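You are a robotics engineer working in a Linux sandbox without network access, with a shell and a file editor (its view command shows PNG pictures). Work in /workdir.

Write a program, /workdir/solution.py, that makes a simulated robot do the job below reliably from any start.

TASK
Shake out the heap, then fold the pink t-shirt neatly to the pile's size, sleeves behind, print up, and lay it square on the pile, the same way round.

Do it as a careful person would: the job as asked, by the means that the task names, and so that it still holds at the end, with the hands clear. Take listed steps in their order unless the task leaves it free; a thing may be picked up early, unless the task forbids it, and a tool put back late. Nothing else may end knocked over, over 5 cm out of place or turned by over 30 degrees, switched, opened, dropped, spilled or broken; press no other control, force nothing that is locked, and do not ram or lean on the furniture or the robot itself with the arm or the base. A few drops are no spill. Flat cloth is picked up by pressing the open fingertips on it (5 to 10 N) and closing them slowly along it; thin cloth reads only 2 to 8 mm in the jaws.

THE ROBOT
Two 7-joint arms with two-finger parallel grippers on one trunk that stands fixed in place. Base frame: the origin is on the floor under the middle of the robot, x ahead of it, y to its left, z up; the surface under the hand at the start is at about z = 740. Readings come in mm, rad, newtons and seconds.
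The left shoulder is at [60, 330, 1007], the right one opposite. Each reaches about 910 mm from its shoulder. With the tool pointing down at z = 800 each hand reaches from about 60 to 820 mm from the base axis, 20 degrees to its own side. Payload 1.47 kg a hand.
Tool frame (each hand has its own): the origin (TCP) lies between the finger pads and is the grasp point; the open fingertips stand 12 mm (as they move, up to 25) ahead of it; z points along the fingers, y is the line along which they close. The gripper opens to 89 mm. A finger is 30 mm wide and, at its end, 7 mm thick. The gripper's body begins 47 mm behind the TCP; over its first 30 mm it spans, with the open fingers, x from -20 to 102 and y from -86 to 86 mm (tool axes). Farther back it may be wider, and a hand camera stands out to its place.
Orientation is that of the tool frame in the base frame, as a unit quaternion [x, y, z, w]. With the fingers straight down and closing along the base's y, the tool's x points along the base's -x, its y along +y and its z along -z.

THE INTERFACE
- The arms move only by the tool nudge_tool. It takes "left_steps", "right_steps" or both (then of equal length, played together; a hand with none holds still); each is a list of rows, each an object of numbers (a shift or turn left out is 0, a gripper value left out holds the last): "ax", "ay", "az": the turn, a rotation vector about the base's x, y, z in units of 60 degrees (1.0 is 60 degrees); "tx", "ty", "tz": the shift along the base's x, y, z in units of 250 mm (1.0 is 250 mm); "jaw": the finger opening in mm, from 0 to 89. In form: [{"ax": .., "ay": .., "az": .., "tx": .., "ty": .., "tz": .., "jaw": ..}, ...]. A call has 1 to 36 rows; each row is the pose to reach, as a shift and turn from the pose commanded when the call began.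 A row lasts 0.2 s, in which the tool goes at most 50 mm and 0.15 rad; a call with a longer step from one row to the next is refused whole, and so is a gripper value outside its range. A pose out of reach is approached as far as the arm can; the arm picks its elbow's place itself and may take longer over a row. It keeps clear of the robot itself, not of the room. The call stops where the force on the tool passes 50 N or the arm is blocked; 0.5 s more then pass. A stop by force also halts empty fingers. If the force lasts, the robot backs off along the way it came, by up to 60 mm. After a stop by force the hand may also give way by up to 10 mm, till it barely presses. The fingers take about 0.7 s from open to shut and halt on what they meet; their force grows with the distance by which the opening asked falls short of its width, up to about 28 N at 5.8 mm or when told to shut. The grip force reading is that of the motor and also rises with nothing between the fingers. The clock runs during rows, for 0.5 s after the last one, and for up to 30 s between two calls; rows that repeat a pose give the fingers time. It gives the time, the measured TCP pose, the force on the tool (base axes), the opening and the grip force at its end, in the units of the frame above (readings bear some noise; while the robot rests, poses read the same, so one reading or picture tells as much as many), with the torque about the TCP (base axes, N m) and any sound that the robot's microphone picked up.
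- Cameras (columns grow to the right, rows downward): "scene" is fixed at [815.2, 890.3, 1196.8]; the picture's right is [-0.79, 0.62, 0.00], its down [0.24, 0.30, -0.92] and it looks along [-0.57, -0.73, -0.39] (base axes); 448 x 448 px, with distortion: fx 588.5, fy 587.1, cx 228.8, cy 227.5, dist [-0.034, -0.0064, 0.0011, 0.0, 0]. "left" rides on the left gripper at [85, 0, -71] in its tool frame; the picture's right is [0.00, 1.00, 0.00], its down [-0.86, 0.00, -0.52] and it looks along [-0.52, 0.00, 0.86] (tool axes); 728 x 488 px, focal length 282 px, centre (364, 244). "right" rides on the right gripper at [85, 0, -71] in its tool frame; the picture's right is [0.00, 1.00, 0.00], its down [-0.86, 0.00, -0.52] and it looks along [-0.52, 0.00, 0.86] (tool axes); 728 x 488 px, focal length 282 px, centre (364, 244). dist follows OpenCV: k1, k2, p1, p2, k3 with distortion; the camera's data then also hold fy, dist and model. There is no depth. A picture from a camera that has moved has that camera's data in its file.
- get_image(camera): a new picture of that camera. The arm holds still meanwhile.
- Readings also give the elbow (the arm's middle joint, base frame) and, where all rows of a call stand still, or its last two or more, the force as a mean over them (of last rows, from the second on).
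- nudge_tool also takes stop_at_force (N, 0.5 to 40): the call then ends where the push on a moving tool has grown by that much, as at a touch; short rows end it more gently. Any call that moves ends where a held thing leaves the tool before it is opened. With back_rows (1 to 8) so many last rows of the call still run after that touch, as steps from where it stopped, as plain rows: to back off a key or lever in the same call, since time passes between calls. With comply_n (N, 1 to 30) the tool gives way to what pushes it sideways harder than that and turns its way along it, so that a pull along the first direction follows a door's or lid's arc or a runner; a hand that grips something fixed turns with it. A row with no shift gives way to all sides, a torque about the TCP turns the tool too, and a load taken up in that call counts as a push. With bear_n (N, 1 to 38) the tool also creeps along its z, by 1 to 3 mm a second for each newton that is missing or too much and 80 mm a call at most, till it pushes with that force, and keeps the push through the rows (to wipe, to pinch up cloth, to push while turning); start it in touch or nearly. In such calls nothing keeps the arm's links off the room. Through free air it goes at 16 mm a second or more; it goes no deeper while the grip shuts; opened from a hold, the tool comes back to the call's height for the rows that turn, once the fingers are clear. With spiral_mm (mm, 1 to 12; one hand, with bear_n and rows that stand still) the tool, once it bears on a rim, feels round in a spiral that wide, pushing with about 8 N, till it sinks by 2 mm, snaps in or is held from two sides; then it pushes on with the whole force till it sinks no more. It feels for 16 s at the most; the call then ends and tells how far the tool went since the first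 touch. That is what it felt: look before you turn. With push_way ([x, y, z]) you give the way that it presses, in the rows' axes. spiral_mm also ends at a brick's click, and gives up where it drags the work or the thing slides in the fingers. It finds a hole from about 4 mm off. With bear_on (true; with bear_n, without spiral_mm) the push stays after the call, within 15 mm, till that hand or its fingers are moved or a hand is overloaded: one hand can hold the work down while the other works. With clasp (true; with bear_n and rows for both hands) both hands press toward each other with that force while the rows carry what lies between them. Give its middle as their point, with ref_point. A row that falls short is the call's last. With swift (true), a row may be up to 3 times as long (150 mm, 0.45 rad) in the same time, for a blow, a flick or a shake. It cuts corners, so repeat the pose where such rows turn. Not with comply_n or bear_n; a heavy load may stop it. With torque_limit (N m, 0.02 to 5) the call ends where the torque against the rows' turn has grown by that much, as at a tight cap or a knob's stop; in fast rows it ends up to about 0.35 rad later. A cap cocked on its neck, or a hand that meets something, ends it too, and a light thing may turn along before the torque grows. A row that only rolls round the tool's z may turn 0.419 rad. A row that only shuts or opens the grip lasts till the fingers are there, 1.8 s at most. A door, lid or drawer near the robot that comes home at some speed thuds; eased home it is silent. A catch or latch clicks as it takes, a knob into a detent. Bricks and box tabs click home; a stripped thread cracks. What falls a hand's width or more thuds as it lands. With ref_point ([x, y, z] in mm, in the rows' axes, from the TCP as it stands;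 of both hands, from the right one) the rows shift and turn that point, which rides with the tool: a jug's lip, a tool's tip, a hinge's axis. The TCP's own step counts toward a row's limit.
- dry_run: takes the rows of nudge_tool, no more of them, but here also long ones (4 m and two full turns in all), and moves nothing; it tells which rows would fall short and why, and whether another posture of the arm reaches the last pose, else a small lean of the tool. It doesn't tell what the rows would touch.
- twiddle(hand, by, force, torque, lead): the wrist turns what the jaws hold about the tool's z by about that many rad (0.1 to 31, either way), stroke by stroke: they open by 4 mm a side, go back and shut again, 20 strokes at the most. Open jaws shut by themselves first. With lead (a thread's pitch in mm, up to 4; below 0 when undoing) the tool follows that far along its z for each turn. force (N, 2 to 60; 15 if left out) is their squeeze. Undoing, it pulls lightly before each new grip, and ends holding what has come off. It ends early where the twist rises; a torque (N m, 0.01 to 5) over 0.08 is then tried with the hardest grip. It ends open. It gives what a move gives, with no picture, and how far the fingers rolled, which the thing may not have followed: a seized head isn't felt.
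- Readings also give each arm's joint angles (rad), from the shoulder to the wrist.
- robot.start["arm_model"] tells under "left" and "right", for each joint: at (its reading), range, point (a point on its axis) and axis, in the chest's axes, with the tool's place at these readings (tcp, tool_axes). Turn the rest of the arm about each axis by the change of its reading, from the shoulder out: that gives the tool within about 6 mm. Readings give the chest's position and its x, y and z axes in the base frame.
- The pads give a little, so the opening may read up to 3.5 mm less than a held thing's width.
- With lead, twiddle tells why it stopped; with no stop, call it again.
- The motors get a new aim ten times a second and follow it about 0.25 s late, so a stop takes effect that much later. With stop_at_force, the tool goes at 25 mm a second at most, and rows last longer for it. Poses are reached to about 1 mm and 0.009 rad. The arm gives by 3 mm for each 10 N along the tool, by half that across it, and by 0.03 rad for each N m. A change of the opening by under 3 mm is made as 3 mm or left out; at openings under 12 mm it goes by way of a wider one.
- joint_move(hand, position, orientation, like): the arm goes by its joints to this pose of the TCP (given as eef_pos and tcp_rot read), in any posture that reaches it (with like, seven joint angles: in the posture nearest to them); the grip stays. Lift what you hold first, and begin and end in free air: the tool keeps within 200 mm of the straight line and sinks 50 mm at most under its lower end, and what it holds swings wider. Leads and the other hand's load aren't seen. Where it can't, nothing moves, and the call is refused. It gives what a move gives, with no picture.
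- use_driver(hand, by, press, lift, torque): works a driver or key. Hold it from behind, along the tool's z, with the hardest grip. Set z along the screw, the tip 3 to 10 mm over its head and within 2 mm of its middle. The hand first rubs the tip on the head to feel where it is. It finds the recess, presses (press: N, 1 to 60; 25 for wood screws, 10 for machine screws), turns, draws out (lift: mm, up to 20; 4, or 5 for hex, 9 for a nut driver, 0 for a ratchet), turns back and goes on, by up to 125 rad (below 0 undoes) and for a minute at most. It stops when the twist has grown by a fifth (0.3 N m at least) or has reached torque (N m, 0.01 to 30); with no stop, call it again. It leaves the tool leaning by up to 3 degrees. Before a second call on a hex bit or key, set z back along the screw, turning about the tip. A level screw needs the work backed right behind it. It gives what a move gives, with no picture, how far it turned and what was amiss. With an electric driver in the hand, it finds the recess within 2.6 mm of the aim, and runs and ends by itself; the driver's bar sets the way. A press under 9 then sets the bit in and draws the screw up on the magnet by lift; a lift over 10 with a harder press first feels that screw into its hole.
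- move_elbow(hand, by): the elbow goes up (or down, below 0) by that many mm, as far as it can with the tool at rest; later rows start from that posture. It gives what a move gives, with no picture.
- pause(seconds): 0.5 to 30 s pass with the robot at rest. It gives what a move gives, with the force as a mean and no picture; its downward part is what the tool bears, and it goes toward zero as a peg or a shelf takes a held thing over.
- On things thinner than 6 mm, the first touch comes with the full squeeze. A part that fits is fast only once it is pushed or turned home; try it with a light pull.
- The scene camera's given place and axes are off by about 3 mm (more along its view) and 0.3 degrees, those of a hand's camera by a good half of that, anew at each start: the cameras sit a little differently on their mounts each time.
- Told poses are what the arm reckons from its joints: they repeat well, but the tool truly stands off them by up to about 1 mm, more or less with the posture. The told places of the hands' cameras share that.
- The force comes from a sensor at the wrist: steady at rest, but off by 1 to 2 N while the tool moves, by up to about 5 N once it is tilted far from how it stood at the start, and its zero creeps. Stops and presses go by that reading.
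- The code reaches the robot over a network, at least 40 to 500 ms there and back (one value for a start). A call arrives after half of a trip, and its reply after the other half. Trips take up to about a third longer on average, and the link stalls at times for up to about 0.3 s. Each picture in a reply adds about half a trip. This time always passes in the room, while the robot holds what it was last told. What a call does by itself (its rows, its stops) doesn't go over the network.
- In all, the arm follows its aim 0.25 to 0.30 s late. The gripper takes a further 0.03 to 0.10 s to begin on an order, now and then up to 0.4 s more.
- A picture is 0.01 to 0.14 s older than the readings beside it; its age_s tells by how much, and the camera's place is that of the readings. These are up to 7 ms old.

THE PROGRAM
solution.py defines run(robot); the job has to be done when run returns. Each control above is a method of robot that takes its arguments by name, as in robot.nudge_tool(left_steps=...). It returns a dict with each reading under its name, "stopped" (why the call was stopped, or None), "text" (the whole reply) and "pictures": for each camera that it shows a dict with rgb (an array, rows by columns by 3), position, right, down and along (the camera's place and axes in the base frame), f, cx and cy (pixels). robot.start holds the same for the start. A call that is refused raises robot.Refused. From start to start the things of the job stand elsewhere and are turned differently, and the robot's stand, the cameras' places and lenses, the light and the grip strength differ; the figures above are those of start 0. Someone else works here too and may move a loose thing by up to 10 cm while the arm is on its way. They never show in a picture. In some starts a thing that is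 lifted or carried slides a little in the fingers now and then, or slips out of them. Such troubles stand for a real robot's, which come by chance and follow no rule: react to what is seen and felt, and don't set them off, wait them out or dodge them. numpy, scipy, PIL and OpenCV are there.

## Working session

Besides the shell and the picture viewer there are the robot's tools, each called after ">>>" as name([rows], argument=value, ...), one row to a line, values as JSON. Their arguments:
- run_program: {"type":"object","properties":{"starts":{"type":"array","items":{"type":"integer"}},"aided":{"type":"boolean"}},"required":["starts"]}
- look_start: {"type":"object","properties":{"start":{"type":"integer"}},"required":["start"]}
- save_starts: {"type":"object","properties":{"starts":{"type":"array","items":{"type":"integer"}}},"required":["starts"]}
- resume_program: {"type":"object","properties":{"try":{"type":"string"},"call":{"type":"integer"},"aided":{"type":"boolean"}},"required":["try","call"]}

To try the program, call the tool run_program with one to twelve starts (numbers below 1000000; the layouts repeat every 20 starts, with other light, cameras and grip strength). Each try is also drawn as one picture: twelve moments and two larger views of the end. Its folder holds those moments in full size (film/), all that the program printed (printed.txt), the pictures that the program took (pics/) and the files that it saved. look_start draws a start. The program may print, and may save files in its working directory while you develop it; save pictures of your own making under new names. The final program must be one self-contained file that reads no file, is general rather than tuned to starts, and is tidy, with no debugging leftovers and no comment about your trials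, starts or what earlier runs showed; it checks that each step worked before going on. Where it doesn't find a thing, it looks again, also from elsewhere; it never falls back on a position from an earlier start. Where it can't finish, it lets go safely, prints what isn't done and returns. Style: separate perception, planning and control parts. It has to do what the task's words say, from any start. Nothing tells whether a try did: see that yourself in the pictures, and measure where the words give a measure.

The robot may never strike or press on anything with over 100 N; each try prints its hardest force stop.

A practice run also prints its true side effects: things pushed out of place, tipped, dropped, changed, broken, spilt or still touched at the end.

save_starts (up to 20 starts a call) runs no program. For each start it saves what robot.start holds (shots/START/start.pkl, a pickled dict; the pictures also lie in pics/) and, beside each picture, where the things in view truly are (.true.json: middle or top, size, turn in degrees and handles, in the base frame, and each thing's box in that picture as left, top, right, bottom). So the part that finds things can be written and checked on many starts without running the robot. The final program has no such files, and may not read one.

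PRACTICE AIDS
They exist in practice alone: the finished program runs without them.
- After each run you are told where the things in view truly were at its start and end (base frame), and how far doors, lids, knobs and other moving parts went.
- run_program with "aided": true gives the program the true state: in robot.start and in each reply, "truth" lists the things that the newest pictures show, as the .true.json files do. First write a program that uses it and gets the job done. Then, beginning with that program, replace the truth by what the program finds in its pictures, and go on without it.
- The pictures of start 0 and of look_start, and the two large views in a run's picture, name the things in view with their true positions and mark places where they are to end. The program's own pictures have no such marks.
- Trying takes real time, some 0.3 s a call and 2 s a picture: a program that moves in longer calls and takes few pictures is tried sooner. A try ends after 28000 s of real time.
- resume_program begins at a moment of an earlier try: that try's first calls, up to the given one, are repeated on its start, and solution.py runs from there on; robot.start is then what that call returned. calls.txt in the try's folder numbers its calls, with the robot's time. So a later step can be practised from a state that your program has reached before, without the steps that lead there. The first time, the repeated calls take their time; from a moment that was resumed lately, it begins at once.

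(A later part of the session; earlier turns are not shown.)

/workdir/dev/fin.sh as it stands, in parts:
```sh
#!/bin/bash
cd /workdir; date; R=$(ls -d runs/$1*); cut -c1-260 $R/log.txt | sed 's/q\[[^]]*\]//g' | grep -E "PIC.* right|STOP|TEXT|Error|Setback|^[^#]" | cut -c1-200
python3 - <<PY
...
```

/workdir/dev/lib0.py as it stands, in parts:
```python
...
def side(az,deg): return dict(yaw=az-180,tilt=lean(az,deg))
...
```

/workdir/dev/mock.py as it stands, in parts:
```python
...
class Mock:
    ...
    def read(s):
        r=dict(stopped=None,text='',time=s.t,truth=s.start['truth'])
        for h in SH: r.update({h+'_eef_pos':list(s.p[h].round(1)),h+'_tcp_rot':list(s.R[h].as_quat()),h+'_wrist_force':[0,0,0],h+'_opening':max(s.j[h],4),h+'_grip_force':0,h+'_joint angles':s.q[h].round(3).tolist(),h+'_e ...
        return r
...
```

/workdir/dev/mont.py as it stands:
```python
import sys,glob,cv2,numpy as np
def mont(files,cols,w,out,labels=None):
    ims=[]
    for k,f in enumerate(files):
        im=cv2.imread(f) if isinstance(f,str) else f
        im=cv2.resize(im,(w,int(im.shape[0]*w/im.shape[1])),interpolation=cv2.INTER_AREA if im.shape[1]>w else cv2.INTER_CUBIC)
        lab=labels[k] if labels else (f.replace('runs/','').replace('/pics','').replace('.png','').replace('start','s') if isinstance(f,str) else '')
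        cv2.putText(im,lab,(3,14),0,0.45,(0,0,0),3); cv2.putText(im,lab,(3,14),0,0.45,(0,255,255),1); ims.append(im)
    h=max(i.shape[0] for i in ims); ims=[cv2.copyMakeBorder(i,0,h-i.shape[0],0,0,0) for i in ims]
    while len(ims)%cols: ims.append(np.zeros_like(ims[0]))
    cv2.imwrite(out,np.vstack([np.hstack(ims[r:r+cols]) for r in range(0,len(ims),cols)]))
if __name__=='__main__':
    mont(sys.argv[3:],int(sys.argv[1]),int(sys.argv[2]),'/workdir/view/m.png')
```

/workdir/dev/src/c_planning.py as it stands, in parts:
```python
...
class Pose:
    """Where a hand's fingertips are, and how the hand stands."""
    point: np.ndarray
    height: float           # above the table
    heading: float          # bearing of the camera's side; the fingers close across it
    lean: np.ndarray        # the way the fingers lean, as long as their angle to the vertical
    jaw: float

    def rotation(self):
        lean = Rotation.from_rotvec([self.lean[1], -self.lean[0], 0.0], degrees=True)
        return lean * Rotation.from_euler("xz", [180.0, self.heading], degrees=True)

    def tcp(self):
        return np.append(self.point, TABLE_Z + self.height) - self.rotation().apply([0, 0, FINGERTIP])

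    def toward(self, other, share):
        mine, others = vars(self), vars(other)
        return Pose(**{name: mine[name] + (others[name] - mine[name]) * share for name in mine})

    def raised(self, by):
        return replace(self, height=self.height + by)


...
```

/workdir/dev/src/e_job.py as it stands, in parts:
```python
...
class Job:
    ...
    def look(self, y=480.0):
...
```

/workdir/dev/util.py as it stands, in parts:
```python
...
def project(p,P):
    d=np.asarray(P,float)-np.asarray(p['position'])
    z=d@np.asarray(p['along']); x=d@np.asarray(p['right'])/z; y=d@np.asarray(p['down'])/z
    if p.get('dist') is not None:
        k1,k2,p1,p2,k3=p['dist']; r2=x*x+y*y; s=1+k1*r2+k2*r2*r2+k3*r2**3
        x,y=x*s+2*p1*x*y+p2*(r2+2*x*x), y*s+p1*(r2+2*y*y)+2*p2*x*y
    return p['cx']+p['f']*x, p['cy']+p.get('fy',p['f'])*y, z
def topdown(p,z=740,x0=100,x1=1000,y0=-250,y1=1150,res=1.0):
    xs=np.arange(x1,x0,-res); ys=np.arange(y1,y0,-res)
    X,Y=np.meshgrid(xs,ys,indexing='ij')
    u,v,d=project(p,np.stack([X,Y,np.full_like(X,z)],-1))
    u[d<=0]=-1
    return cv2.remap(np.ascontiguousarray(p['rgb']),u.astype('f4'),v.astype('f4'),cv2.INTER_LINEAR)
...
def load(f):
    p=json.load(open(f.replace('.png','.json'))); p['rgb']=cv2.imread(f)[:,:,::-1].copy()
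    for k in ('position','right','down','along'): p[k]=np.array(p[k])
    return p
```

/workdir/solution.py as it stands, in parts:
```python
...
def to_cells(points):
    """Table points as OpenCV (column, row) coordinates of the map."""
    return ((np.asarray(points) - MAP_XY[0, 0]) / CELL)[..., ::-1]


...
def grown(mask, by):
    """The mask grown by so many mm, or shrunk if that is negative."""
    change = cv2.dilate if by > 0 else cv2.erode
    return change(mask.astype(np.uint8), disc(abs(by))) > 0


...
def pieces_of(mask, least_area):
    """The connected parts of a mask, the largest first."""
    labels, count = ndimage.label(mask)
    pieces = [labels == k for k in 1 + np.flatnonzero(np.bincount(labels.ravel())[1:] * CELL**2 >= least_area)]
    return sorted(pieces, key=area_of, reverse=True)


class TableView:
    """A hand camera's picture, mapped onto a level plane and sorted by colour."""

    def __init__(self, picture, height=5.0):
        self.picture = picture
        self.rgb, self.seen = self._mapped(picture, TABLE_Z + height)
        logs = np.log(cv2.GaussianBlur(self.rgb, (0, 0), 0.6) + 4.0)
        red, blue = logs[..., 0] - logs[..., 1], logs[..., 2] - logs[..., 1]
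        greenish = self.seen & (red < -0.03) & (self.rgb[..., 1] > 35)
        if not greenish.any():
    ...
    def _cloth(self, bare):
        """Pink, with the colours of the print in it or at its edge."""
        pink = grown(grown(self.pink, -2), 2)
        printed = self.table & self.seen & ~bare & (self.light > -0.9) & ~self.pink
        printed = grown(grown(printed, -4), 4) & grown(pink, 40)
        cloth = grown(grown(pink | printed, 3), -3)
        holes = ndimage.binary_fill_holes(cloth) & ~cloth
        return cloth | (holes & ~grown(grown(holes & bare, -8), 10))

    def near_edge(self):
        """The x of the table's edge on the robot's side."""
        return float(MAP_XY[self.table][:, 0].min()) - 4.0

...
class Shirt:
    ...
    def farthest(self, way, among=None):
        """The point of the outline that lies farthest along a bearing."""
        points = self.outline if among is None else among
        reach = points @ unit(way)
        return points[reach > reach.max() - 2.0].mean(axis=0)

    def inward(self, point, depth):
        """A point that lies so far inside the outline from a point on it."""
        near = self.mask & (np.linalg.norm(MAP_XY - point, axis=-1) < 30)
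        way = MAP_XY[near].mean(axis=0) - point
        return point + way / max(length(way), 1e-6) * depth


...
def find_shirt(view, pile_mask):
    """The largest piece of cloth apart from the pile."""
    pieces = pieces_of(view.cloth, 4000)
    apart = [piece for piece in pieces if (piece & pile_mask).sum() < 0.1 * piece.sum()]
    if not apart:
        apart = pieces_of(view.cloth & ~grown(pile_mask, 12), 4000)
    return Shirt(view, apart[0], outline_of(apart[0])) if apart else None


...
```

View /workdir/view/m.png

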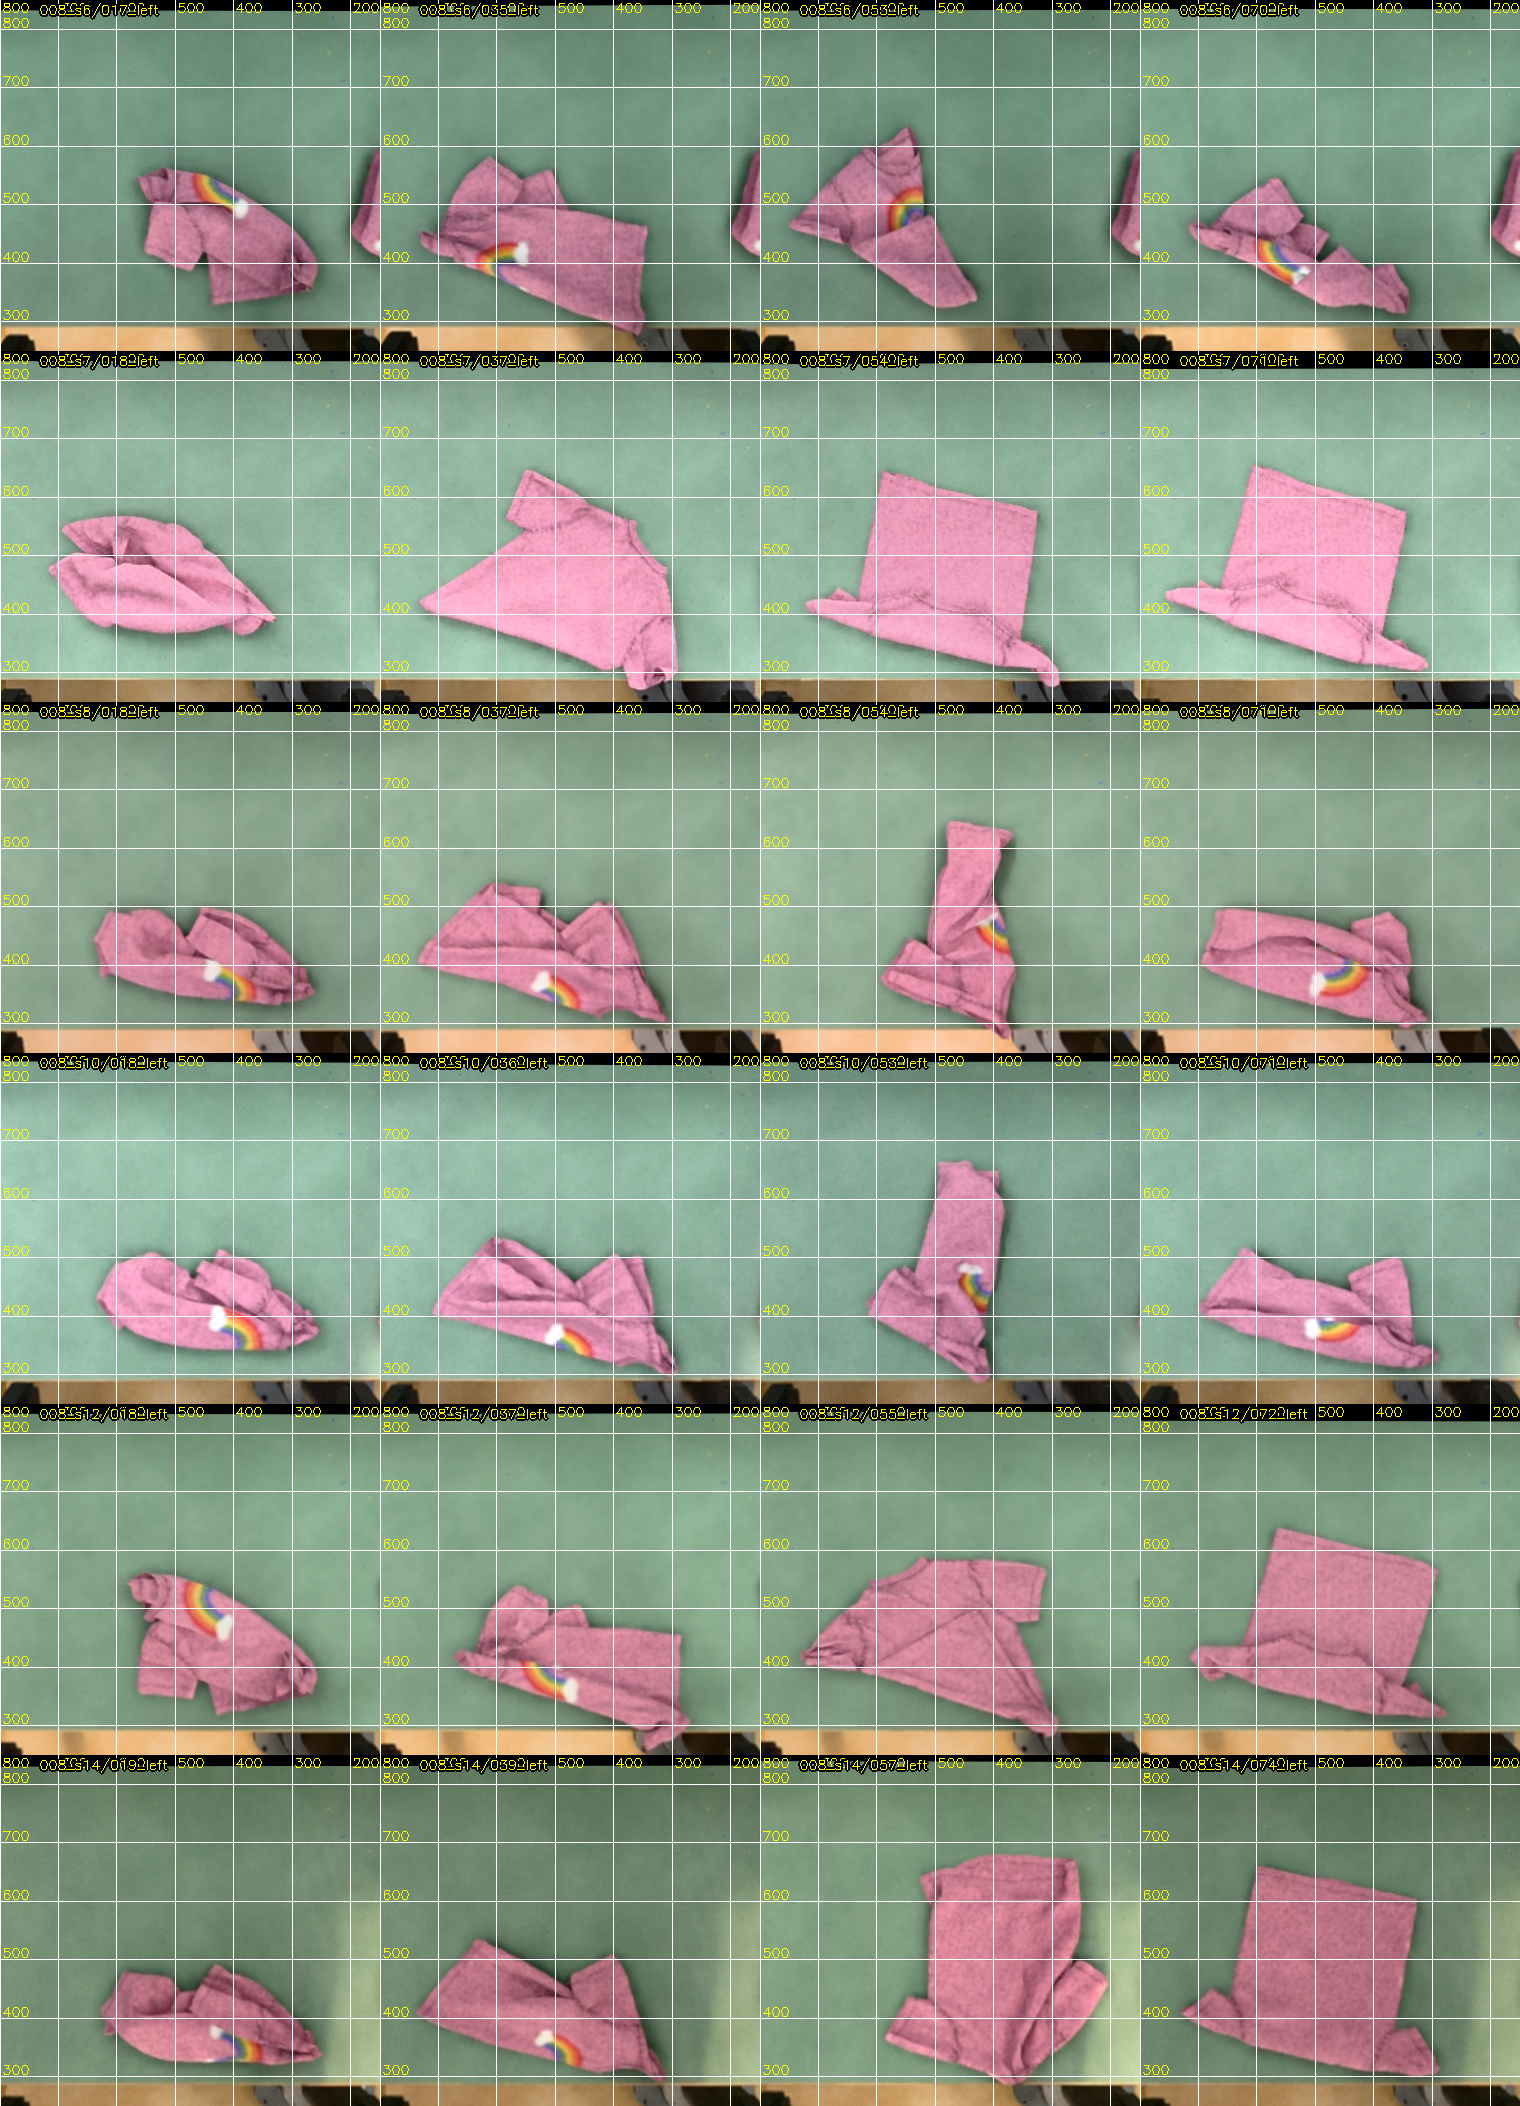

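```bash
cd /workdir; python3 - <<'PY'
import sys,json; sys.path.insert(0,'dev')
from util import *
from mont import mont
ims=[]
for s in range(20):
    T=json.load(open(f'shots/{s}/pics/000_right.true.json'))['things']
    P=sorted([t for t in T if 'folded' in t['name']],key=lambda t:-t['centre'][2])
    print(s,[(t['centre'][:2],t['yaw']+90) for t in P],P[0]['size'],P[0]['foot_top_z'],[t['centre'][:2] for t in T if 'neck' in t])
    if s in (0,1,4,7,8,13):
        cx,cy=P[0]['centre'][:2]; p=load(f'shots/{s}/pics/000_right.png')
        ims.append(topdown(p,781,cx-150,cx+150,cy-150,cy+150,0.75)[:,:,::-1].copy())
p=load('runs/013_start1/pics/102_left.png'); ims.append(topdown(p,752,250,550,262,562,0.75)[:,:,::-1].copy())
p=load('runs/013_start1/pics/091_left.png'); ims.append(topdown(p,745,420,720,250,550,0.75)[:,:,::-1].copy())
mont(ims,4,400,'view/m.png')
PY
```

```text
0 [([501.0, 77.0], -8.0), ([506.0, 81.0], -11.0)] [180.0, 199.0, 20.0] [760.0, 781.0] [[530.0, 390.0]]
1 [([455.0, 70.0], 9.0), ([459.0, 79.0], 6.0)] [180.0, 199.0, 20.0] [760.0, 781.0] [[517.0, 373.0]]
2 [([429.0, 29.0], -5.0), ([434.0, 34.0], -8.0)] [180.0, 199.0, 20.0] [760.0, 781.0] [[536.0, 381.0]]
3 [([509.0, 62.0], 6.0), ([515.0, 70.0], 3.0)] [180.0, 199.0, 20.0] [760.0, 781.0] [[516.0, 376.0]]
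4 [([450.0, 31.0], 17.0), ([453.0, 41.0], 14.0)] [180.0, 199.0, 20.0] [760.0, 781.0] [[520.0, 390.0]]
5 [([458.0, 93.0], -4.0), ([464.0, 97.0], -6.0)] [180.0, 199.0, 20.0] [760.0, 781.0] [[530.0, 370.0]]
6 [([496.0, 95.0], -17.0), ([500.0, 97.0], -20.0)] [180.0, 199.0, 20.0] [760.0, 781.0] [[525.0, 390.0]]
7 [([445.0, 41.0], 2.0), ([451.0, 46.0], 0.0)] [180.0, 199.0, 20.0] [760.0, 781.0] [[515.0, 385.0]]
8 [([447.0, 12.0], 10.0), ([451.0, 22.0], 8.0)] [180.0, 199.0, 20.0] [760.0, 781.0] [[535.0, 382.0]]
9 [([450.0, 79.0], -21.0), ([453.0, 81.0], -24.0)] [180.0, 199.0, 20.0] [760.0, 781.0] [[518.0, 388.0]]
10 [([438.0, 47.0], -12.0), ([443.0, 50.0], -15.0)] [180.0, 199.0, 20.0] [760.0, 781.0] [[533.0, 374.0]]
11 [([453.0, 11.0], 7.0), ([458.0, 20.0], 5.0)] [180.0, 199.0, 20.0] [760.0, 781.0] [[533.0, 373.0]]
12 [([490.0, 40.0], 9.0), ([495.0, 50.0], 6.0)] [180.0, 199.0, 20.0] [760.0, 781.0] [[524.0, 390.0]]
13 [([524.0, 71.0], -19.0), ([527.0, 74.0], -22.0)] [180.0, 199.0, 20.0] [760.0, 781.0] [[518.0, 389.0]]
14 [([497.0, 39.0], -12.0), ([501.0, 42.0], -15.0)] [180.0, 199.0, 20.0] [760.0, 781.0] [[529.0, 371.0]]
15 [([498.0, 53.0], 4.0), ([504.0, 58.0], 1.0)] [180.0, 199.0, 20.0] [760.0, 781.0] [[516.0, 384.0]]
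16 [([456.0, 22.0], 18.0), ([459.0, 32.0], 16.0)] [180.0, 199.0, 20.0] [760.0, 781.0] [[516.0, 377.0]]
17 [([441.0, 23.0], -16.0), ([445.0, 26.0], -18.0)] [180.0, 199.0, 20.0] [760.0, 781.0] [[523.0, 391.0]]
18 [([419.0, 81.0], 0.0), ([425.0, 86.0], -2.0)] [180.0, 199.0, 20.0] [760.0, 781.0] [[533.0, 388.0]]
19 [([517.0, 80.0], -36.0), ([518.0, 84.0], -39.0)] [180.0, 199.0, 20.0] [760.0, 781.0] [[514.0, 380.0]]
```

View /workdir/view/m.png

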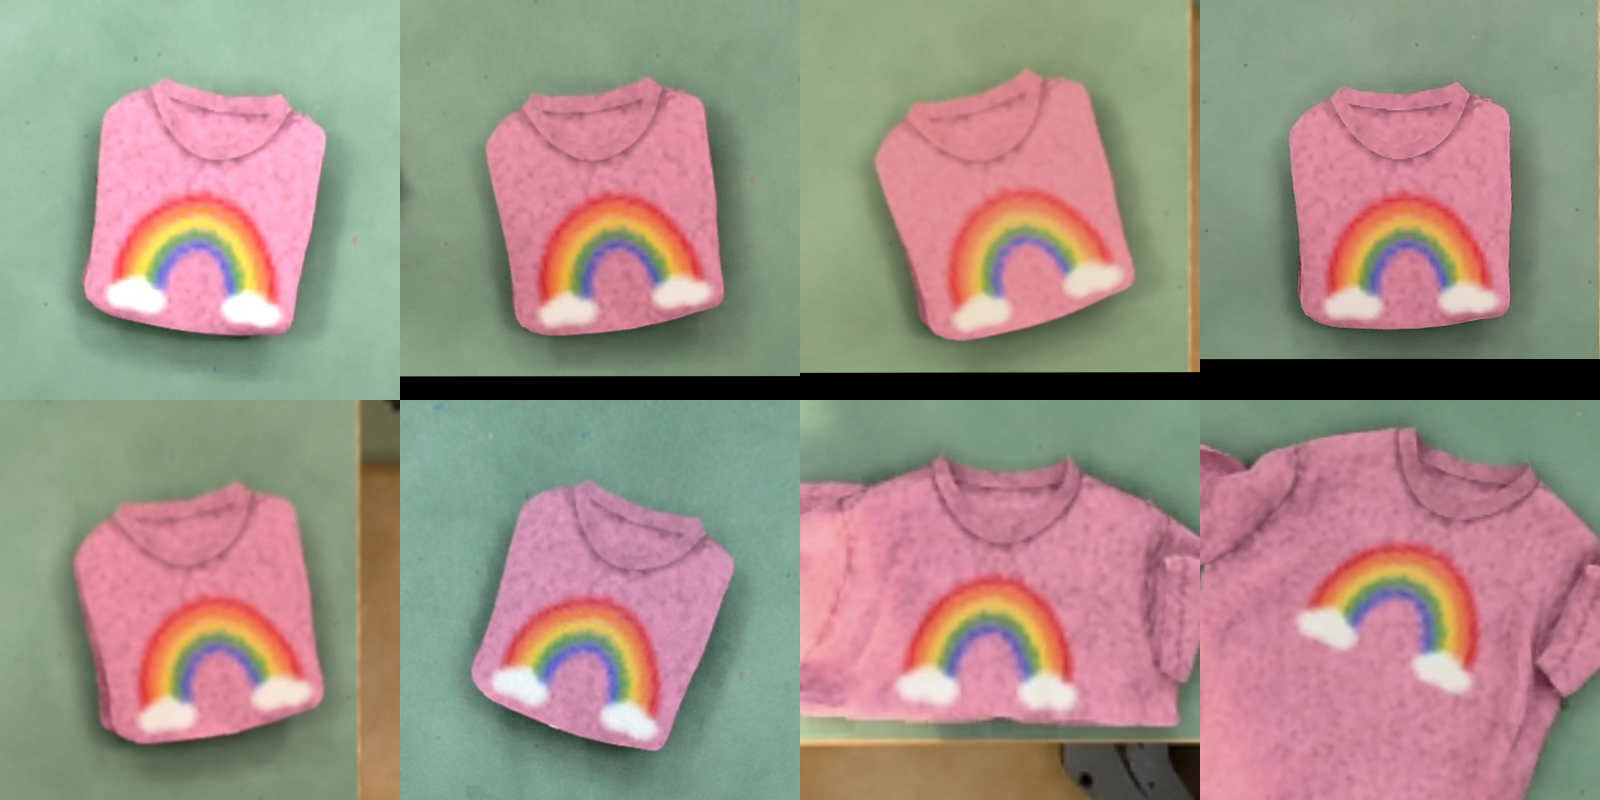

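```bash
cd /workdir; for s in 0 1 3 6 7 8 10 12 14; do echo == $s; grep -E "pinch \|.*[LR]3 |shake \|" runs/008_start$s/log.txt | sed 's/q\[[^]]*\]//g' | sed -E 's/#([0-9]+) t=[0-9.]+ r=[0-9]+ //; s/\[[0-9,-]+\] F\[[^]]*,([-0-9.]+)\]/F\1/g; s/[a-z_]+\///g' | tr '\n' ';' | tr -s ' '; echo; done; grep -h -o "STOP.*" runs/008*/log.txt | cut -c1-100 | sort | uniq -c; grep -h -o "TEXT.*" runs/0*/log.txt | cut -c1-160 | sort | uniq -c | sort -rn | head
```

```text
== 0
pinch | L3 F4.4 j3.4 ;shake | L8 F-0.1 j3.4 ;pinch | L3 F2.7 j4.6 | R3 F2.8 j4.9 ;shake | L8 F-0.4 j4.6 | R8 F1.2 j4.6 ;pinch | L3 F3.4 j4.2 | R3 F3.6 j4.2 ;shake | L8 F-0.5 j3.4 | R8 F0.9 j4.2 ;pinch | L3 F2.5 j4.6 | R3 F3.5 j4.6 ;shake | L8 F0.0 j4.2 | R8 F1.1 j4.2 ;
== 1
pinch | L3 F3.6 j2.3 ;shake | L8 F0.0 j2.3 ;pinch | L3 F3.3 j4.3 | R3 F2.5 j3.6 ;shake | L8 F0.1 j4.3 | R8 F0.0 j3.6 ;pinch | L3 F4.6 j3.2 | R3 F3.1 j4.0 ;shake | L8 F0.6 j3.2 | R8 F-0.1 j4.0 ;pinch | L3 F4.2 j3.6 | R3 F3.6 j5.2 ;shake | L8 F0.6 j3.6 | R8 F0.2 j3.2 ;
== 3
pinch | L3 F3.7 j4.6 ;shake | L8 F0.0 j4.2 ;pinch | L3 F4.0 j3.4 | R3 F2.8 j3.0 ;shake | L8 F0.1 j3.4 | R8 F-0.4 j3.0 ;pinch | L3 F2.6 j4.2 | R3 F2.4 j4.6 ;shake | L8 F0.0 j4.2 | R8 F-0.3 j4.6 ;pinch | L3 F2.9 j4.9 | R3 F3.2 j5.3 ;shake | L8 F0.9 j4.9 | R8 F-0.3 j5.3 ;
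== 6
pinch | L3 F2.2 j4.1 ;shake | L8 F0.1 j4.1 ;pinch | L3 F3.3 j3.7 | R3 F2.9 j4.8 ;shake | L8 F-0.1 j3.7 | R8 F0.1 j4.4 ;pinch | L3 F3.6 j3.3 | R3 F3.7 j4.1 ;shake | L8 F0.1 j3.3 | R8 F0.4 j4.1 ;pinch | L3 F3.6 j4.4 | R3 F2.4 j4.1 ;shake | L8 F0.0 j4.4 | R8 F-0.4 j4.1 ;
== 7
pinch | L3 F5.1 j4.4 ;shake | L8 F-0.3 j3.7 ;pinch | L3 F3.3 j4.1 | R3 F3.3 j4.1 ;shake | L8 F-0.4 j4.1 | R8 F-0.9 j4.1 ;pinch | L3 F2.9 j5.2 | R3 F2.8 j4.4 ;shake | L8 F0.2 j5.2 | R8 F-0.3 j4.1 ;pinch | L3 F3.3 j4.4 | R3 F2.4 j3.3 ;shake | L8 F-0.7 j4.4 | R8 F-1.2 j3.3 ;
== 8
pinch | L3 F2.9 j3.6 ;shake | L8 F0.2 j3.6 ;pinch | L3 F4.8 j2.4 | R3 F2.9 j3.2 ;shake | L8 F0.1 j2.4 | R8 F0.0 j3.2 ;pinch | L3 F5.1 j4.4 | R3 F3.8 j3.6 ;shake | L8 F0.0 j4.4 | R8 F0.5 j2.4 ;pinch | L3 F3.8 j4.4 | R3 F3.2 j4.8 ;shake | L8 F-0.2 j4.4 | R8 F0.3 j4.4 ;
== 10
pinch | L3 F3.7 j4.1 ;shake | L8 F-0.1 j4.1 ;pinch | L3 F3.8 j2.7 | R3 F2.4 j4.1 ;shake | L8 F0.2 j2.7 | R8 F-0.3 j2.4 ;pinch | L3 F4.4 j4.3 | R3 F2.8 j2.4 ;shake | L8 F-0.2 j3.5 | R8 F-0.3 j2.4 ;pinch | L3 F2.7 j4.1 | R3 F3.0 j2.4 ;shake | L8 F-0.4 j3.5 | R8 F0.1 j1.9 ;
== 12
pinch | L3 F2.6 j4.8 ;shake | L8 F-0.6 j4.8 ;pinch | L3 F2.2 j2.4 | R3 F2.9 j4.4 ;shake | L8 F-0.1 j2.4 | R8 F-0.5 j4.0 ;pinch | L3 F3.5 j3.2 | R3 F1.7 j4.0 ;shake | L8 F-0.1 j3.2 | R8 F0.1 j3.6 ;pinch | L3 F3.8 j4.4 | R3 F2.5 j2.4 ;shake | L8 F0.0 j4.4 | R8 F0.1 j2.4 ;
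== 14
pinch | L3 F3.3 j4.0 ;shake | L8 F-0.3 j4.0 ;pinch | L3 F3.9 j4.0 | R3 F2.4 j2.0 ;shake | L8 F0.2 j3.2 | R8 F-0.2 j2.0 ;pinch | L3 F4.4 j4.4 | R3 F2.0 j2.0 ;shake | L8 F0.0 j4.0 | R8 F-0.8 j2.0 ;pinch | L3 F3.5 j3.2 | R3 F2.6 j4.4 ;shake | L8 F0.3 j3.2 | R8 F-0.3 j4.0 ;
      2 TEXT ['right hand out of reach, approached as far as the arm can: row 3 (row 3: the arm is stretched; short by 21.0 mm and 0.07 rad)', "left joints allow a turn
      2 TEXT ['right hand out of reach, approached as far as the arm can: row 1 (row 1: the arm is stretched; short by 13.0 mm and 0.0 rad)', "left joints allow a turn 
      1 TEXT []
      1 TEXT ['right hand out of reach, approached as far as the arm can: row 6 (row 6: the arm is stretched; short by 6.0 mm and 0.0 rad)']
      1 TEXT ["left joints allow a turn about the tool's z of: [1.571, -4.538]", "right joints allow a turn about the tool's z of: [6.283, -1.745]"] [-0.115, -0.515, -0
```

```bash
cd /workdir; mkdir -p dev/old; cp dev/src/*.py dev/old/; cat > dev/src/a_head.py <<'EOF'
"""Shake out a crumpled t-shirt, fold it to the size of a pile and lay it on that pile.

The robot looks before every step and picks the step from what it sees:
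draw the heap out, shake it by two tips, by the cuffs and by the hem till it lies flat with the
print up, fold the hem half behind, and fold both sides behind while laying it on the pile.

Lengths are in mm, angles in degrees and places in the robot's base frame.
"""
from dataclasses import dataclass, replace

import cv2
import numpy as np
from scipy import ndimage
from scipy.spatial.transform import Rotation

HANDS = ("left", "right")
SHOULDER = {"left": np.array([60.0, 330.0]), "right": np.array([60.0, -330.0])}
SHOULDER_Z = 1007.0
TABLE_Z = 740.0


class Setback(Exception):
    """A step did not work out, and the job has to be taken up again from a fresh look."""


class Missed(Setback):
    """The fingers shut on nothing, and the shirt lies as it did."""


class NotFound(Exception):
    """Something that the job needs is not to be seen."""


def unit(angle):
    return np.array([np.cos(np.radians(angle)), np.sin(np.radians(angle))])


def bearing(vector):
    return float(np.degrees(np.arctan2(vector[1], vector[0])))


def wrapped(angle):
    return (angle + 180.0) % 360.0 - 180.0


def length(vector):
    return float(np.linalg.norm(vector))


@dataclass
class Frame:
    """Axes on the table: "along" runs on a bearing, "across" to the left of it."""
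    origin: np.ndarray
    way: float

    def to_table(self, points):
        return self.origin + np.asarray(points, float) @ np.array([unit(self.way), unit(self.way + 90)])

    def from_table(self, points):
        return (np.asarray(points, float) - self.origin) @ np.array([unit(self.way), unit(self.way + 90)]).T

    def shifted(self, along, across=0.0):
        return Frame(self.to_table([along, across]), self.way)

    def halfway_to(self, other):
        return Frame((self.origin + other.origin) / 2, (self.way + other.way) / 2)


EOF
cat > dev/src/b_perception.py <<'EOF'
# ======================================================================================
# Perception
# ======================================================================================

CELL = 2.0                                   # side of a cell of the table map
MAP_X = np.arange(200.0, 950.0, CELL)        # rows of the map
MAP_Y = np.arange(-220.0, 1080.0, CELL)      # columns of the map
MAP_XY = np.stack(np.meshgrid(MAP_X, MAP_Y, indexing="ij"), axis=-1)


def to_cells(points):
    """Table points as OpenCV (column, row) coordinates of the map."""
    return ((np.asarray(points) - MAP_XY[0, 0]) / CELL)[..., ::-1]


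def from_cells(cells):
    return np.asarray(cells, float)[..., ::-1] * CELL + MAP_XY[0, 0]


def grown(mask, by):
    """The mask grown by so many mm, or shrunk if that is negative."""
    size = 2 * int(round(abs(by) / CELL)) + 1
    change = cv2.dilate if by > 0 else cv2.erode
    return change(mask.astype(np.uint8), cv2.getStructuringElement(cv2.MORPH_ELLIPSE, (size, size))) > 0


def hull_of(points):
    """The mask of the convex hull of table points."""
    hull = cv2.convexHull(np.round(to_cells(points) * 8).astype(np.int32))
    return cv2.fillPoly(np.zeros(MAP_XY.shape[:2], np.uint8), [hull], 1, shift=3) > 0


def area_of(mask):
    return float(mask.sum()) * CELL**2


def outline_of(mask):
    contours, _ = cv2.findContours(mask.astype(np.uint8), cv2.RETR_EXTERNAL, cv2.CHAIN_APPROX_NONE)
    return from_cells(max(contours, key=cv2.contourArea)[:, 0])


def pieces_of(mask, least_area):
    """The connected parts of a mask, the largest first."""
    labels, _ = ndimage.label(mask)
    pieces = [labels == k for k in 1 + np.flatnonzero(np.bincount(labels.ravel())[1:] * CELL**2 >= least_area)]
    return sorted(pieces, key=area_of, reverse=True)


class TableView:
    """A hand camera's picture, mapped onto a level plane and sorted by colour."""

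    def __init__(self, picture, height=5.0):
        self.picture, self.height = picture, height
        self.camera = np.asarray(picture["position"], float) - [0.0, 0.0, TABLE_Z]
        rgb, self.seen = self._mapped()
        logs = np.log(cv2.GaussianBlur(rgb, (0, 0), 0.6) + 4.0)
        red, blue = logs[..., 0] - logs[..., 1], logs[..., 2] - logs[..., 1]
        greenish = self.seen & (red < -0.03) & (rgb[..., 1] > 35)
        if not greenish.any():
            raise NotFound("the table")
        # Measured against the table's own colour, hues do not depend on light or camera.
        red, blue = red - np.median(red[greenish]), blue - np.median(blue[greenish])
        light = logs[..., 1] - np.median(logs[..., 1][greenish])
        bare = self.seen & (np.hypot(red, blue) < 0.2) & (light > -1.2)
        self.table = self._table_top(bare)
        pink = self.seen & (red > 0.32) & (blue > 0.08) & (light > -1.6)
        self.cloth = self._cloth(pink, self.table & self.seen & ~bare & (light > -0.9) & ~pink, bare)
        self.warm_print = self.cloth & self.table & (red > 0.15) & (blue < -0.15)

    def _mapped(self):
        picture = self.picture
        rays = np.dstack([MAP_XY, np.full(MAP_XY.shape[:2], self.height)]) - self.camera
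        depth = np.maximum(rays @ picture["along"], 1e-3)
        across, down = rays @ picture["right"] / depth, rays @ picture["down"] / depth
        col, row = picture["cx"] + picture["f"] * across, picture["cy"] + picture["f"] * down
        rows, cols = picture["rgb"].shape[:2]
        inside = (col > 1) & (col < cols - 2) & (row > 1) & (row < rows - 2)
        clear_of_open_fingers = (down < 0.155) | ((np.abs(across) < 0.34) & (down < 0.6))
        rgb = cv2.remap(picture["rgb"].astype(np.float32), col.astype(np.float32), row.astype(np.float32),
                        cv2.INTER_LINEAR)
        return rgb, inside & clear_of_open_fingers

    @staticmethod
    def _table_top(bare):
        pieces = pieces_of(grown(bare, -4), 5000)
        if not pieces:
            raise NotFound("the table")
        return hull_of(np.vstack([outline_of(piece) for piece in pieces]))

    @staticmethod
    def _cloth(pink, other_colours, bare):
        """Pink, with the colours of the print in it or at its edge."""
        pink = grown(grown(pink, -2), 2)
        printed = grown(grown(other_colours, -4), 4) & grown(pink, 40)
        cloth = grown(grown(pink | printed, 3), -3)
        holes = ndimage.binary_fill_holes(cloth) & ~cloth
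        return cloth | (holes & ~grown(grown(holes & bare, -8), 10))

    def near_edge(self):
        """The x of the table's edge on the robot's side."""
        return float(MAP_XY[self.table][:, 0].min()) - 4.0

    def appears_at(self, points, height):
        """Where points of that height show in the map."""
        share = (self.camera[2] - self.height) / (self.camera[2] - height)
        return self.camera[:2] + (np.asarray(points) - self.camera[:2]) * share


def find_print(view, mask):
    """The print's arch, if all of it shows: a frame at its centre that points to the collar."""
    points = MAP_XY[grown(grown(view.warm_print & mask, 2), -2)]
    if len(points) * CELL**2 < 1500.0:
        return None
    middle = points.mean(axis=0)
    offsets = points - middle
    circle = np.linalg.lstsq(np.column_stack([2 * offsets, np.ones(len(points))]), (offsets**2).sum(axis=1), rcond=None)[0]
    centre, radius = middle + circle[:2], np.sqrt(circle[2] + circle[:2] @ circle[:2])
    spreads, axes = np.linalg.eigh(np.cov(offsets.T))
    if not 42.0 < radius < 62.0 or np.sqrt(spreads[1]) < 0.58 * radius:
        return None
    return Frame(centre, bearing(axes[:, 0] * np.sign(axes[:, 0] @ (middle - centre))))


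def height_of(point, view, other_point, other_view):
    """The height of a thing that shows at a point in one view and at another in a second view."""
    def slope(point, view):
        return (point - view.camera[:2]) / (view.camera[2] - view.height)

    slopes = slope(point, view) - slope(other_point, other_view)
    gap = point + slope(point, view) * view.height - other_point - slope(other_point, other_view) * other_view.height
    return float(gap @ slopes / (slopes @ slopes))


@dataclass
class Pile:
    """Folded shirts, as seen from above."""
    frame: Frame            # at the middle, pointing to the collar
    size: np.ndarray        # along and across
    height: float
    print_frame: Frame
    mask: np.ndarray

    def corners(self, margin=0.0):
        return self.frame.to_table((self.size / 2 + margin) * [[1, 1], [1, -1], [-1, -1], [-1, 1]])

    def silhouette(self, view):
        corners = self.corners(6.0)
        return hull_of(np.vstack([view.appears_at(corners, 0.0), view.appears_at(corners, self.height)]))


def printed_packets(view):
    """The pieces of cloth that are small and show the whole print, each with the print's frame."""
    pieces = [piece for piece in pieces_of(view.cloth, 18000) if area_of(piece) < 52000]
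    prints = [find_print(view, piece) for piece in pieces]
    return [(piece, found) for piece, found in zip(pieces, prints) if found is not None]


def squareness(mask):
    return area_of(mask) / np.prod(cv2.minAreaRect(outline_of(mask).astype(np.float32))[1])


def find_pile(picture_from_above, view_from_aside):
    """The squarest packet that lies print up; the two pictures together give its height."""
    view = TableView(picture_from_above, 40.0)
    packets = printed_packets(view)
    if not packets:
        return None
    mask, print_frame = max(packets, key=lambda packet: squareness(packet[0]))
    near_print = np.linalg.norm(MAP_XY - view_from_aside.appears_at(print_frame.origin, view.height), axis=-1) < 110
    print_aside = find_print(view_from_aside, near_print)
    if print_aside is None:
        return None
    height = height_of(print_frame.to_table([30, 0]), view, print_aside.to_table([30, 0]), view_from_aside)
    view = TableView(picture_from_above, height)
    mask = max(pieces_of(view.cloth, 1000), key=lambda piece: area_of(piece & mask))
    print_frame = find_print(view, mask)
    if print_frame is None:
        return None
    local = print_frame.from_table(outline_of(mask))
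    low, high = np.percentile(local, 2, axis=0), np.percentile(local, 98, axis=0)
    return Pile(print_frame.shifted(*(low + high) / 2), high - low, height, print_frame, mask)


@dataclass
class Shirt:
    view: TableView
    mask: np.ndarray
    outline: np.ndarray

    @property
    def centre(self):
        return MAP_XY[self.mask].mean(axis=0)

    def farthest(self, way, among=None):
        """The point of the outline that lies farthest along a bearing."""
        points = self.outline if among is None else among
        reach = points @ unit(way)
        best = points[np.argmax(reach)]
        return points[(reach > reach.max() - 2.0) & (np.linalg.norm(points - best, axis=1) < 20.0)].mean(axis=0)

    def tip_near(self, point, way, radius=50.0):
        """The same, on the stretch of the outline that is nearest to a point."""
        distances = np.linalg.norm(self.outline - point, axis=1)
        return self.farthest(way, self.outline[distances < distances.min() + radius])

    def inward(self, point, depth):
        """A point that lies so far inside the outline from a point on it."""
        near = self.mask & (np.linalg.norm(MAP_XY - point, axis=-1) < 30)
        way = MAP_XY[near].mean(axis=0) - point
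        return point + way / max(length(way), 1e-6) * depth

    def sides(self, frame, start, end):
        """How far across a frame the right and the left edge lie, over a stretch along it."""
        local = frame.from_table(MAP_XY[self.mask])
        rows = [local[np.abs(local[:, 0] - along) < CELL, 1] for along in np.linspace(start, end, 7)]
        return np.median([(row.min(), row.max()) if len(row) else (0.0, 0.0) for row in rows], axis=0)

    def ends(self, frame, start, end):
        """How far along a frame the back and the front edge lie, over a stretch across it."""
        return self.sides(Frame(frame.origin, frame.way - 90), -end, -start)


def find_shirt(view, pile):
    """The largest piece of cloth apart from the pile."""
    pieces = pieces_of(grown(grown(view.cloth & ~pile.silhouette(view), -3), 3), 6000)
    return Shirt(view, pieces[0], outline_of(pieces[0])) if pieces else None


# One half of a t-shirt as it lies flat: (along the body from the hem, across from its middle).
HEM, ARMPIT, CUFF_LOW, CUFF_TOP, SHOULDER_END, COLLAR_SIDE, COLLAR_BACK = np.array(
    [[0, 138], [225, 140], [228, 187], [288, 205], [325, 130], [378, 43], [371, 0]], float)
PATTERN_STEP = 6.0
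PATTERN_AXIS = np.arange(-60, 61) * PATTERN_STEP
PATTERN_GRID = np.stack(np.meshgrid(PATTERN_AXIS, PATTERN_AXIS, indexing="ij"), axis=-1)


def pattern(origin, *half):
    """A symmetric shape drawn on the pattern grid, with its origin at that place."""
    shape = np.vstack([half, np.array(half)[::-1] * [1, -1]]) + origin
    cells = ((shape - PATTERN_AXIS[0]) / PATTERN_STEP)[:, ::-1]
    image = np.zeros(PATTERN_GRID.shape[:2], np.uint8)
    return cv2.fillPoly(image, [np.round(cells * 8).astype(np.int32)], 1, shift=3) > 0


def best_match(shirt, weights, margin, elsewhere):
    """The frame in which the shirt's cells weigh the most, and that weight."""
    kernel = (weights - elsewhere).astype(np.float32)[margin:-margin, margin:-margin]
    mask, centre, best = shirt.mask.astype(np.float32), shirt.centre, (None, -np.inf)
    for way in range(-180, 180, 3):
        frame = Frame(centre, float(way))
        cells = to_cells(frame.to_table(PATTERN_GRID)).astype(np.float32)
        turned = cv2.remap(mask, cells[..., 0], cells[..., 1], cv2.INTER_LINEAR)
        scores = cv2.matchTemplate(turned, kernel, cv2.TM_CCORR) + elsewhere * turned.sum()
        place = np.unravel_index(np.argmax(scores), scores.shape)
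        if scores[place] > best[1]:
            best = frame.shifted(*(np.array(place) - margin) * PATTERN_STEP), float(scores[place])
    return best


def match_flat_shape(shirt):
    """Where the flat shape fits best, as a frame in the middle of the hem, and how well (1 is perfect)."""
    origin = np.array([-190.0, 0.0])
    body = pattern(origin, HEM, ARMPIT, SHOULDER_END, COLLAR_SIDE, COLLAR_BACK)
    flat = pattern(origin, HEM, ARMPIT, CUFF_LOW, CUFF_TOP, SHOULDER_END, COLLAR_SIDE, COLLAR_BACK)
    near_sleeve = ndimage.binary_dilation(flat & ~body, iterations=5)
    frame, score = best_match(shirt, np.where(flat, 1.0, np.where(near_sleeve, 0.0, -1.5)), 20, -1.5)
    return frame.shifted(*origin), score / flat.sum()


def match_hem(shirt):
    """The same for the square end of the body alone."""
    origin = np.array([-60.0, 0.0])
    end = pattern(origin, HEM, HEM + [110, 0])
    rim = end & ~pattern(origin, HEM + [36, -36], HEM + [110, -36])
    around = pattern(origin, HEM + [-36, 36], HEM + [110, 36]) & ~end
    frame, score = best_match(shirt, np.where(rim, 1.0, np.where(around, -1.0, 0.0)), 28, 0.0)
    return frame.shifted(*origin), score / rim.sum()


EOF
cat > /tmp/t1.py <<'EOF'
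import sys,glob,json,time; sys.path.insert(0,'/workdir/dev')
from util import load
exec(open('/workdir/dev/src/a_head.py').read()+open('/workdir/dev/src/b_perception.py').read())
for s in range(20):
    T=json.load(open(f'shots/{s}/pics/000_right.true.json'))['things']
    P=sorted([t for t in T if 'folded' in t['name']],key=lambda t:-t['centre'][2])[0]
    pr=load(f'shots/{s}/pics/000_right.png')
    f=sorted(glob.glob(f'runs/008_start{s}/pics/*left.png'))
    if not f: 
        v=TableView(pr,36); print(s,[(round(area_of(m)),round(squareness(m),2),round(p.way-P['yaw']-90,1),round(area_of(v.warm_print&m))) for m,p in printed_packets(v)]); continue
    f=[x for x in f if not x.endswith('000_left.png')]
    p=find_pile(pr,TableView(load(f[0])))
    if p is None: print(s,None); continue
    print(s,Frame(np.array(P['centre'][:2]),P['yaw']+90).from_table(p.frame.origin).round(1),round(p.frame.way-P['yaw']-90,1),p.size.round(),round(p.height,1),p.frame.from_table(p.print_frame.origin).round(1),round(squareness(p.mask),2),area_of(p.mask))
EOF
python3 /tmp/t1.py
```

```text
0 [-5.4 -3. ] 0.8 [186. 169.] 36.7 [-48.9  -0.1] 0.92 29344.0
1 [-7.4 -5.2] 1.2 [182. 166.] 41.6 [-49.3   1.8] 0.91 28116.0
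2 [-5.3 -3.2] 0.1 [190. 172.] 32.9 [-50.3  -2. ] 0.92 30548.0
3 None
4 None
5 [-3.1 -1.7] 0.6 [188. 168.] 39.6 [-50.4   0.5] 0.92 29292.0
6 [-5.8 -5.1] 0.4 [185. 167.] 39.2 [-48.8   1.5] 0.91 28808.0
7 [-5.7 -1.6] 0.7 [181. 164.] 40.8 [-49.8  -0.7] 0.92 27832.0
8 [-8.3  1.7] 1.2 [187. 177.] 32.4 [-49.2  -5.6] 0.92 30840.0
9 []
10 None
11 [(30556, np.float64(0.92), 1.2, 2604)]
12 None
13 [(28840, np.float64(0.92), 0.8, 2476)]
14 None
15 [(29204, np.float64(0.92), 0.1, 2356)]
16 [(30548, np.float64(0.92), 0.2, 2592)]
17 [(27964, np.float64(0.86), 0.7, 2668)]
18 [(29488, np.float64(0.93), -0.4, 2580)]
19 [(29252, np.float64(0.91), 0.2, 2540)]
```

```bash
cd /workdir; cat > /tmp/t2.py <<'EOF'
import sys,glob,json,time; sys.path.insert(0,'/workdir/dev')
from util import load
from mont import mont
exec(open('/workdir/dev/src/a_head.py').read()+open('/workdir/dev/src/b_perception.py').read())
ims=[]
def crop(v,c):
    rgb,_=v._mapped(); im=np.uint8(rgb)[:,:,::-1].copy(); o=im.copy()
    o[v.warm_print]=(255,0,0); o[~v.cloth]//=2
    j,i=to_cells(c).astype(int); f=lambda a:a[max(0,i-65):i+65,j-65:j+65][::-1,::-1]
    return np.vstack([f(im),f(o)])
for s in (3,4,9,10,12,14):
    T=json.load(open(f'shots/{s}/pics/000_right.true.json'))['things']
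    P=sorted([t for t in T if 'folded' in t['name']],key=lambda t:-t['centre'][2])[0]
    pr=load(f'shots/{s}/pics/000_right.png')
    f=[x for x in sorted(glob.glob(f'runs/008_start{s}/pics/*left.png')) if not x.endswith('000_left.png')]
    ims.append(crop(TableView(pr,40),np.array(P['centre'][:2])))
    if f: ims.append(crop(TableView(load(f[0])),np.array(P['centre'][:2])))
mont(ims,6,240,'view/m.png')
EOF
python3 /tmp/t2.py
```

```text
(no output)
```

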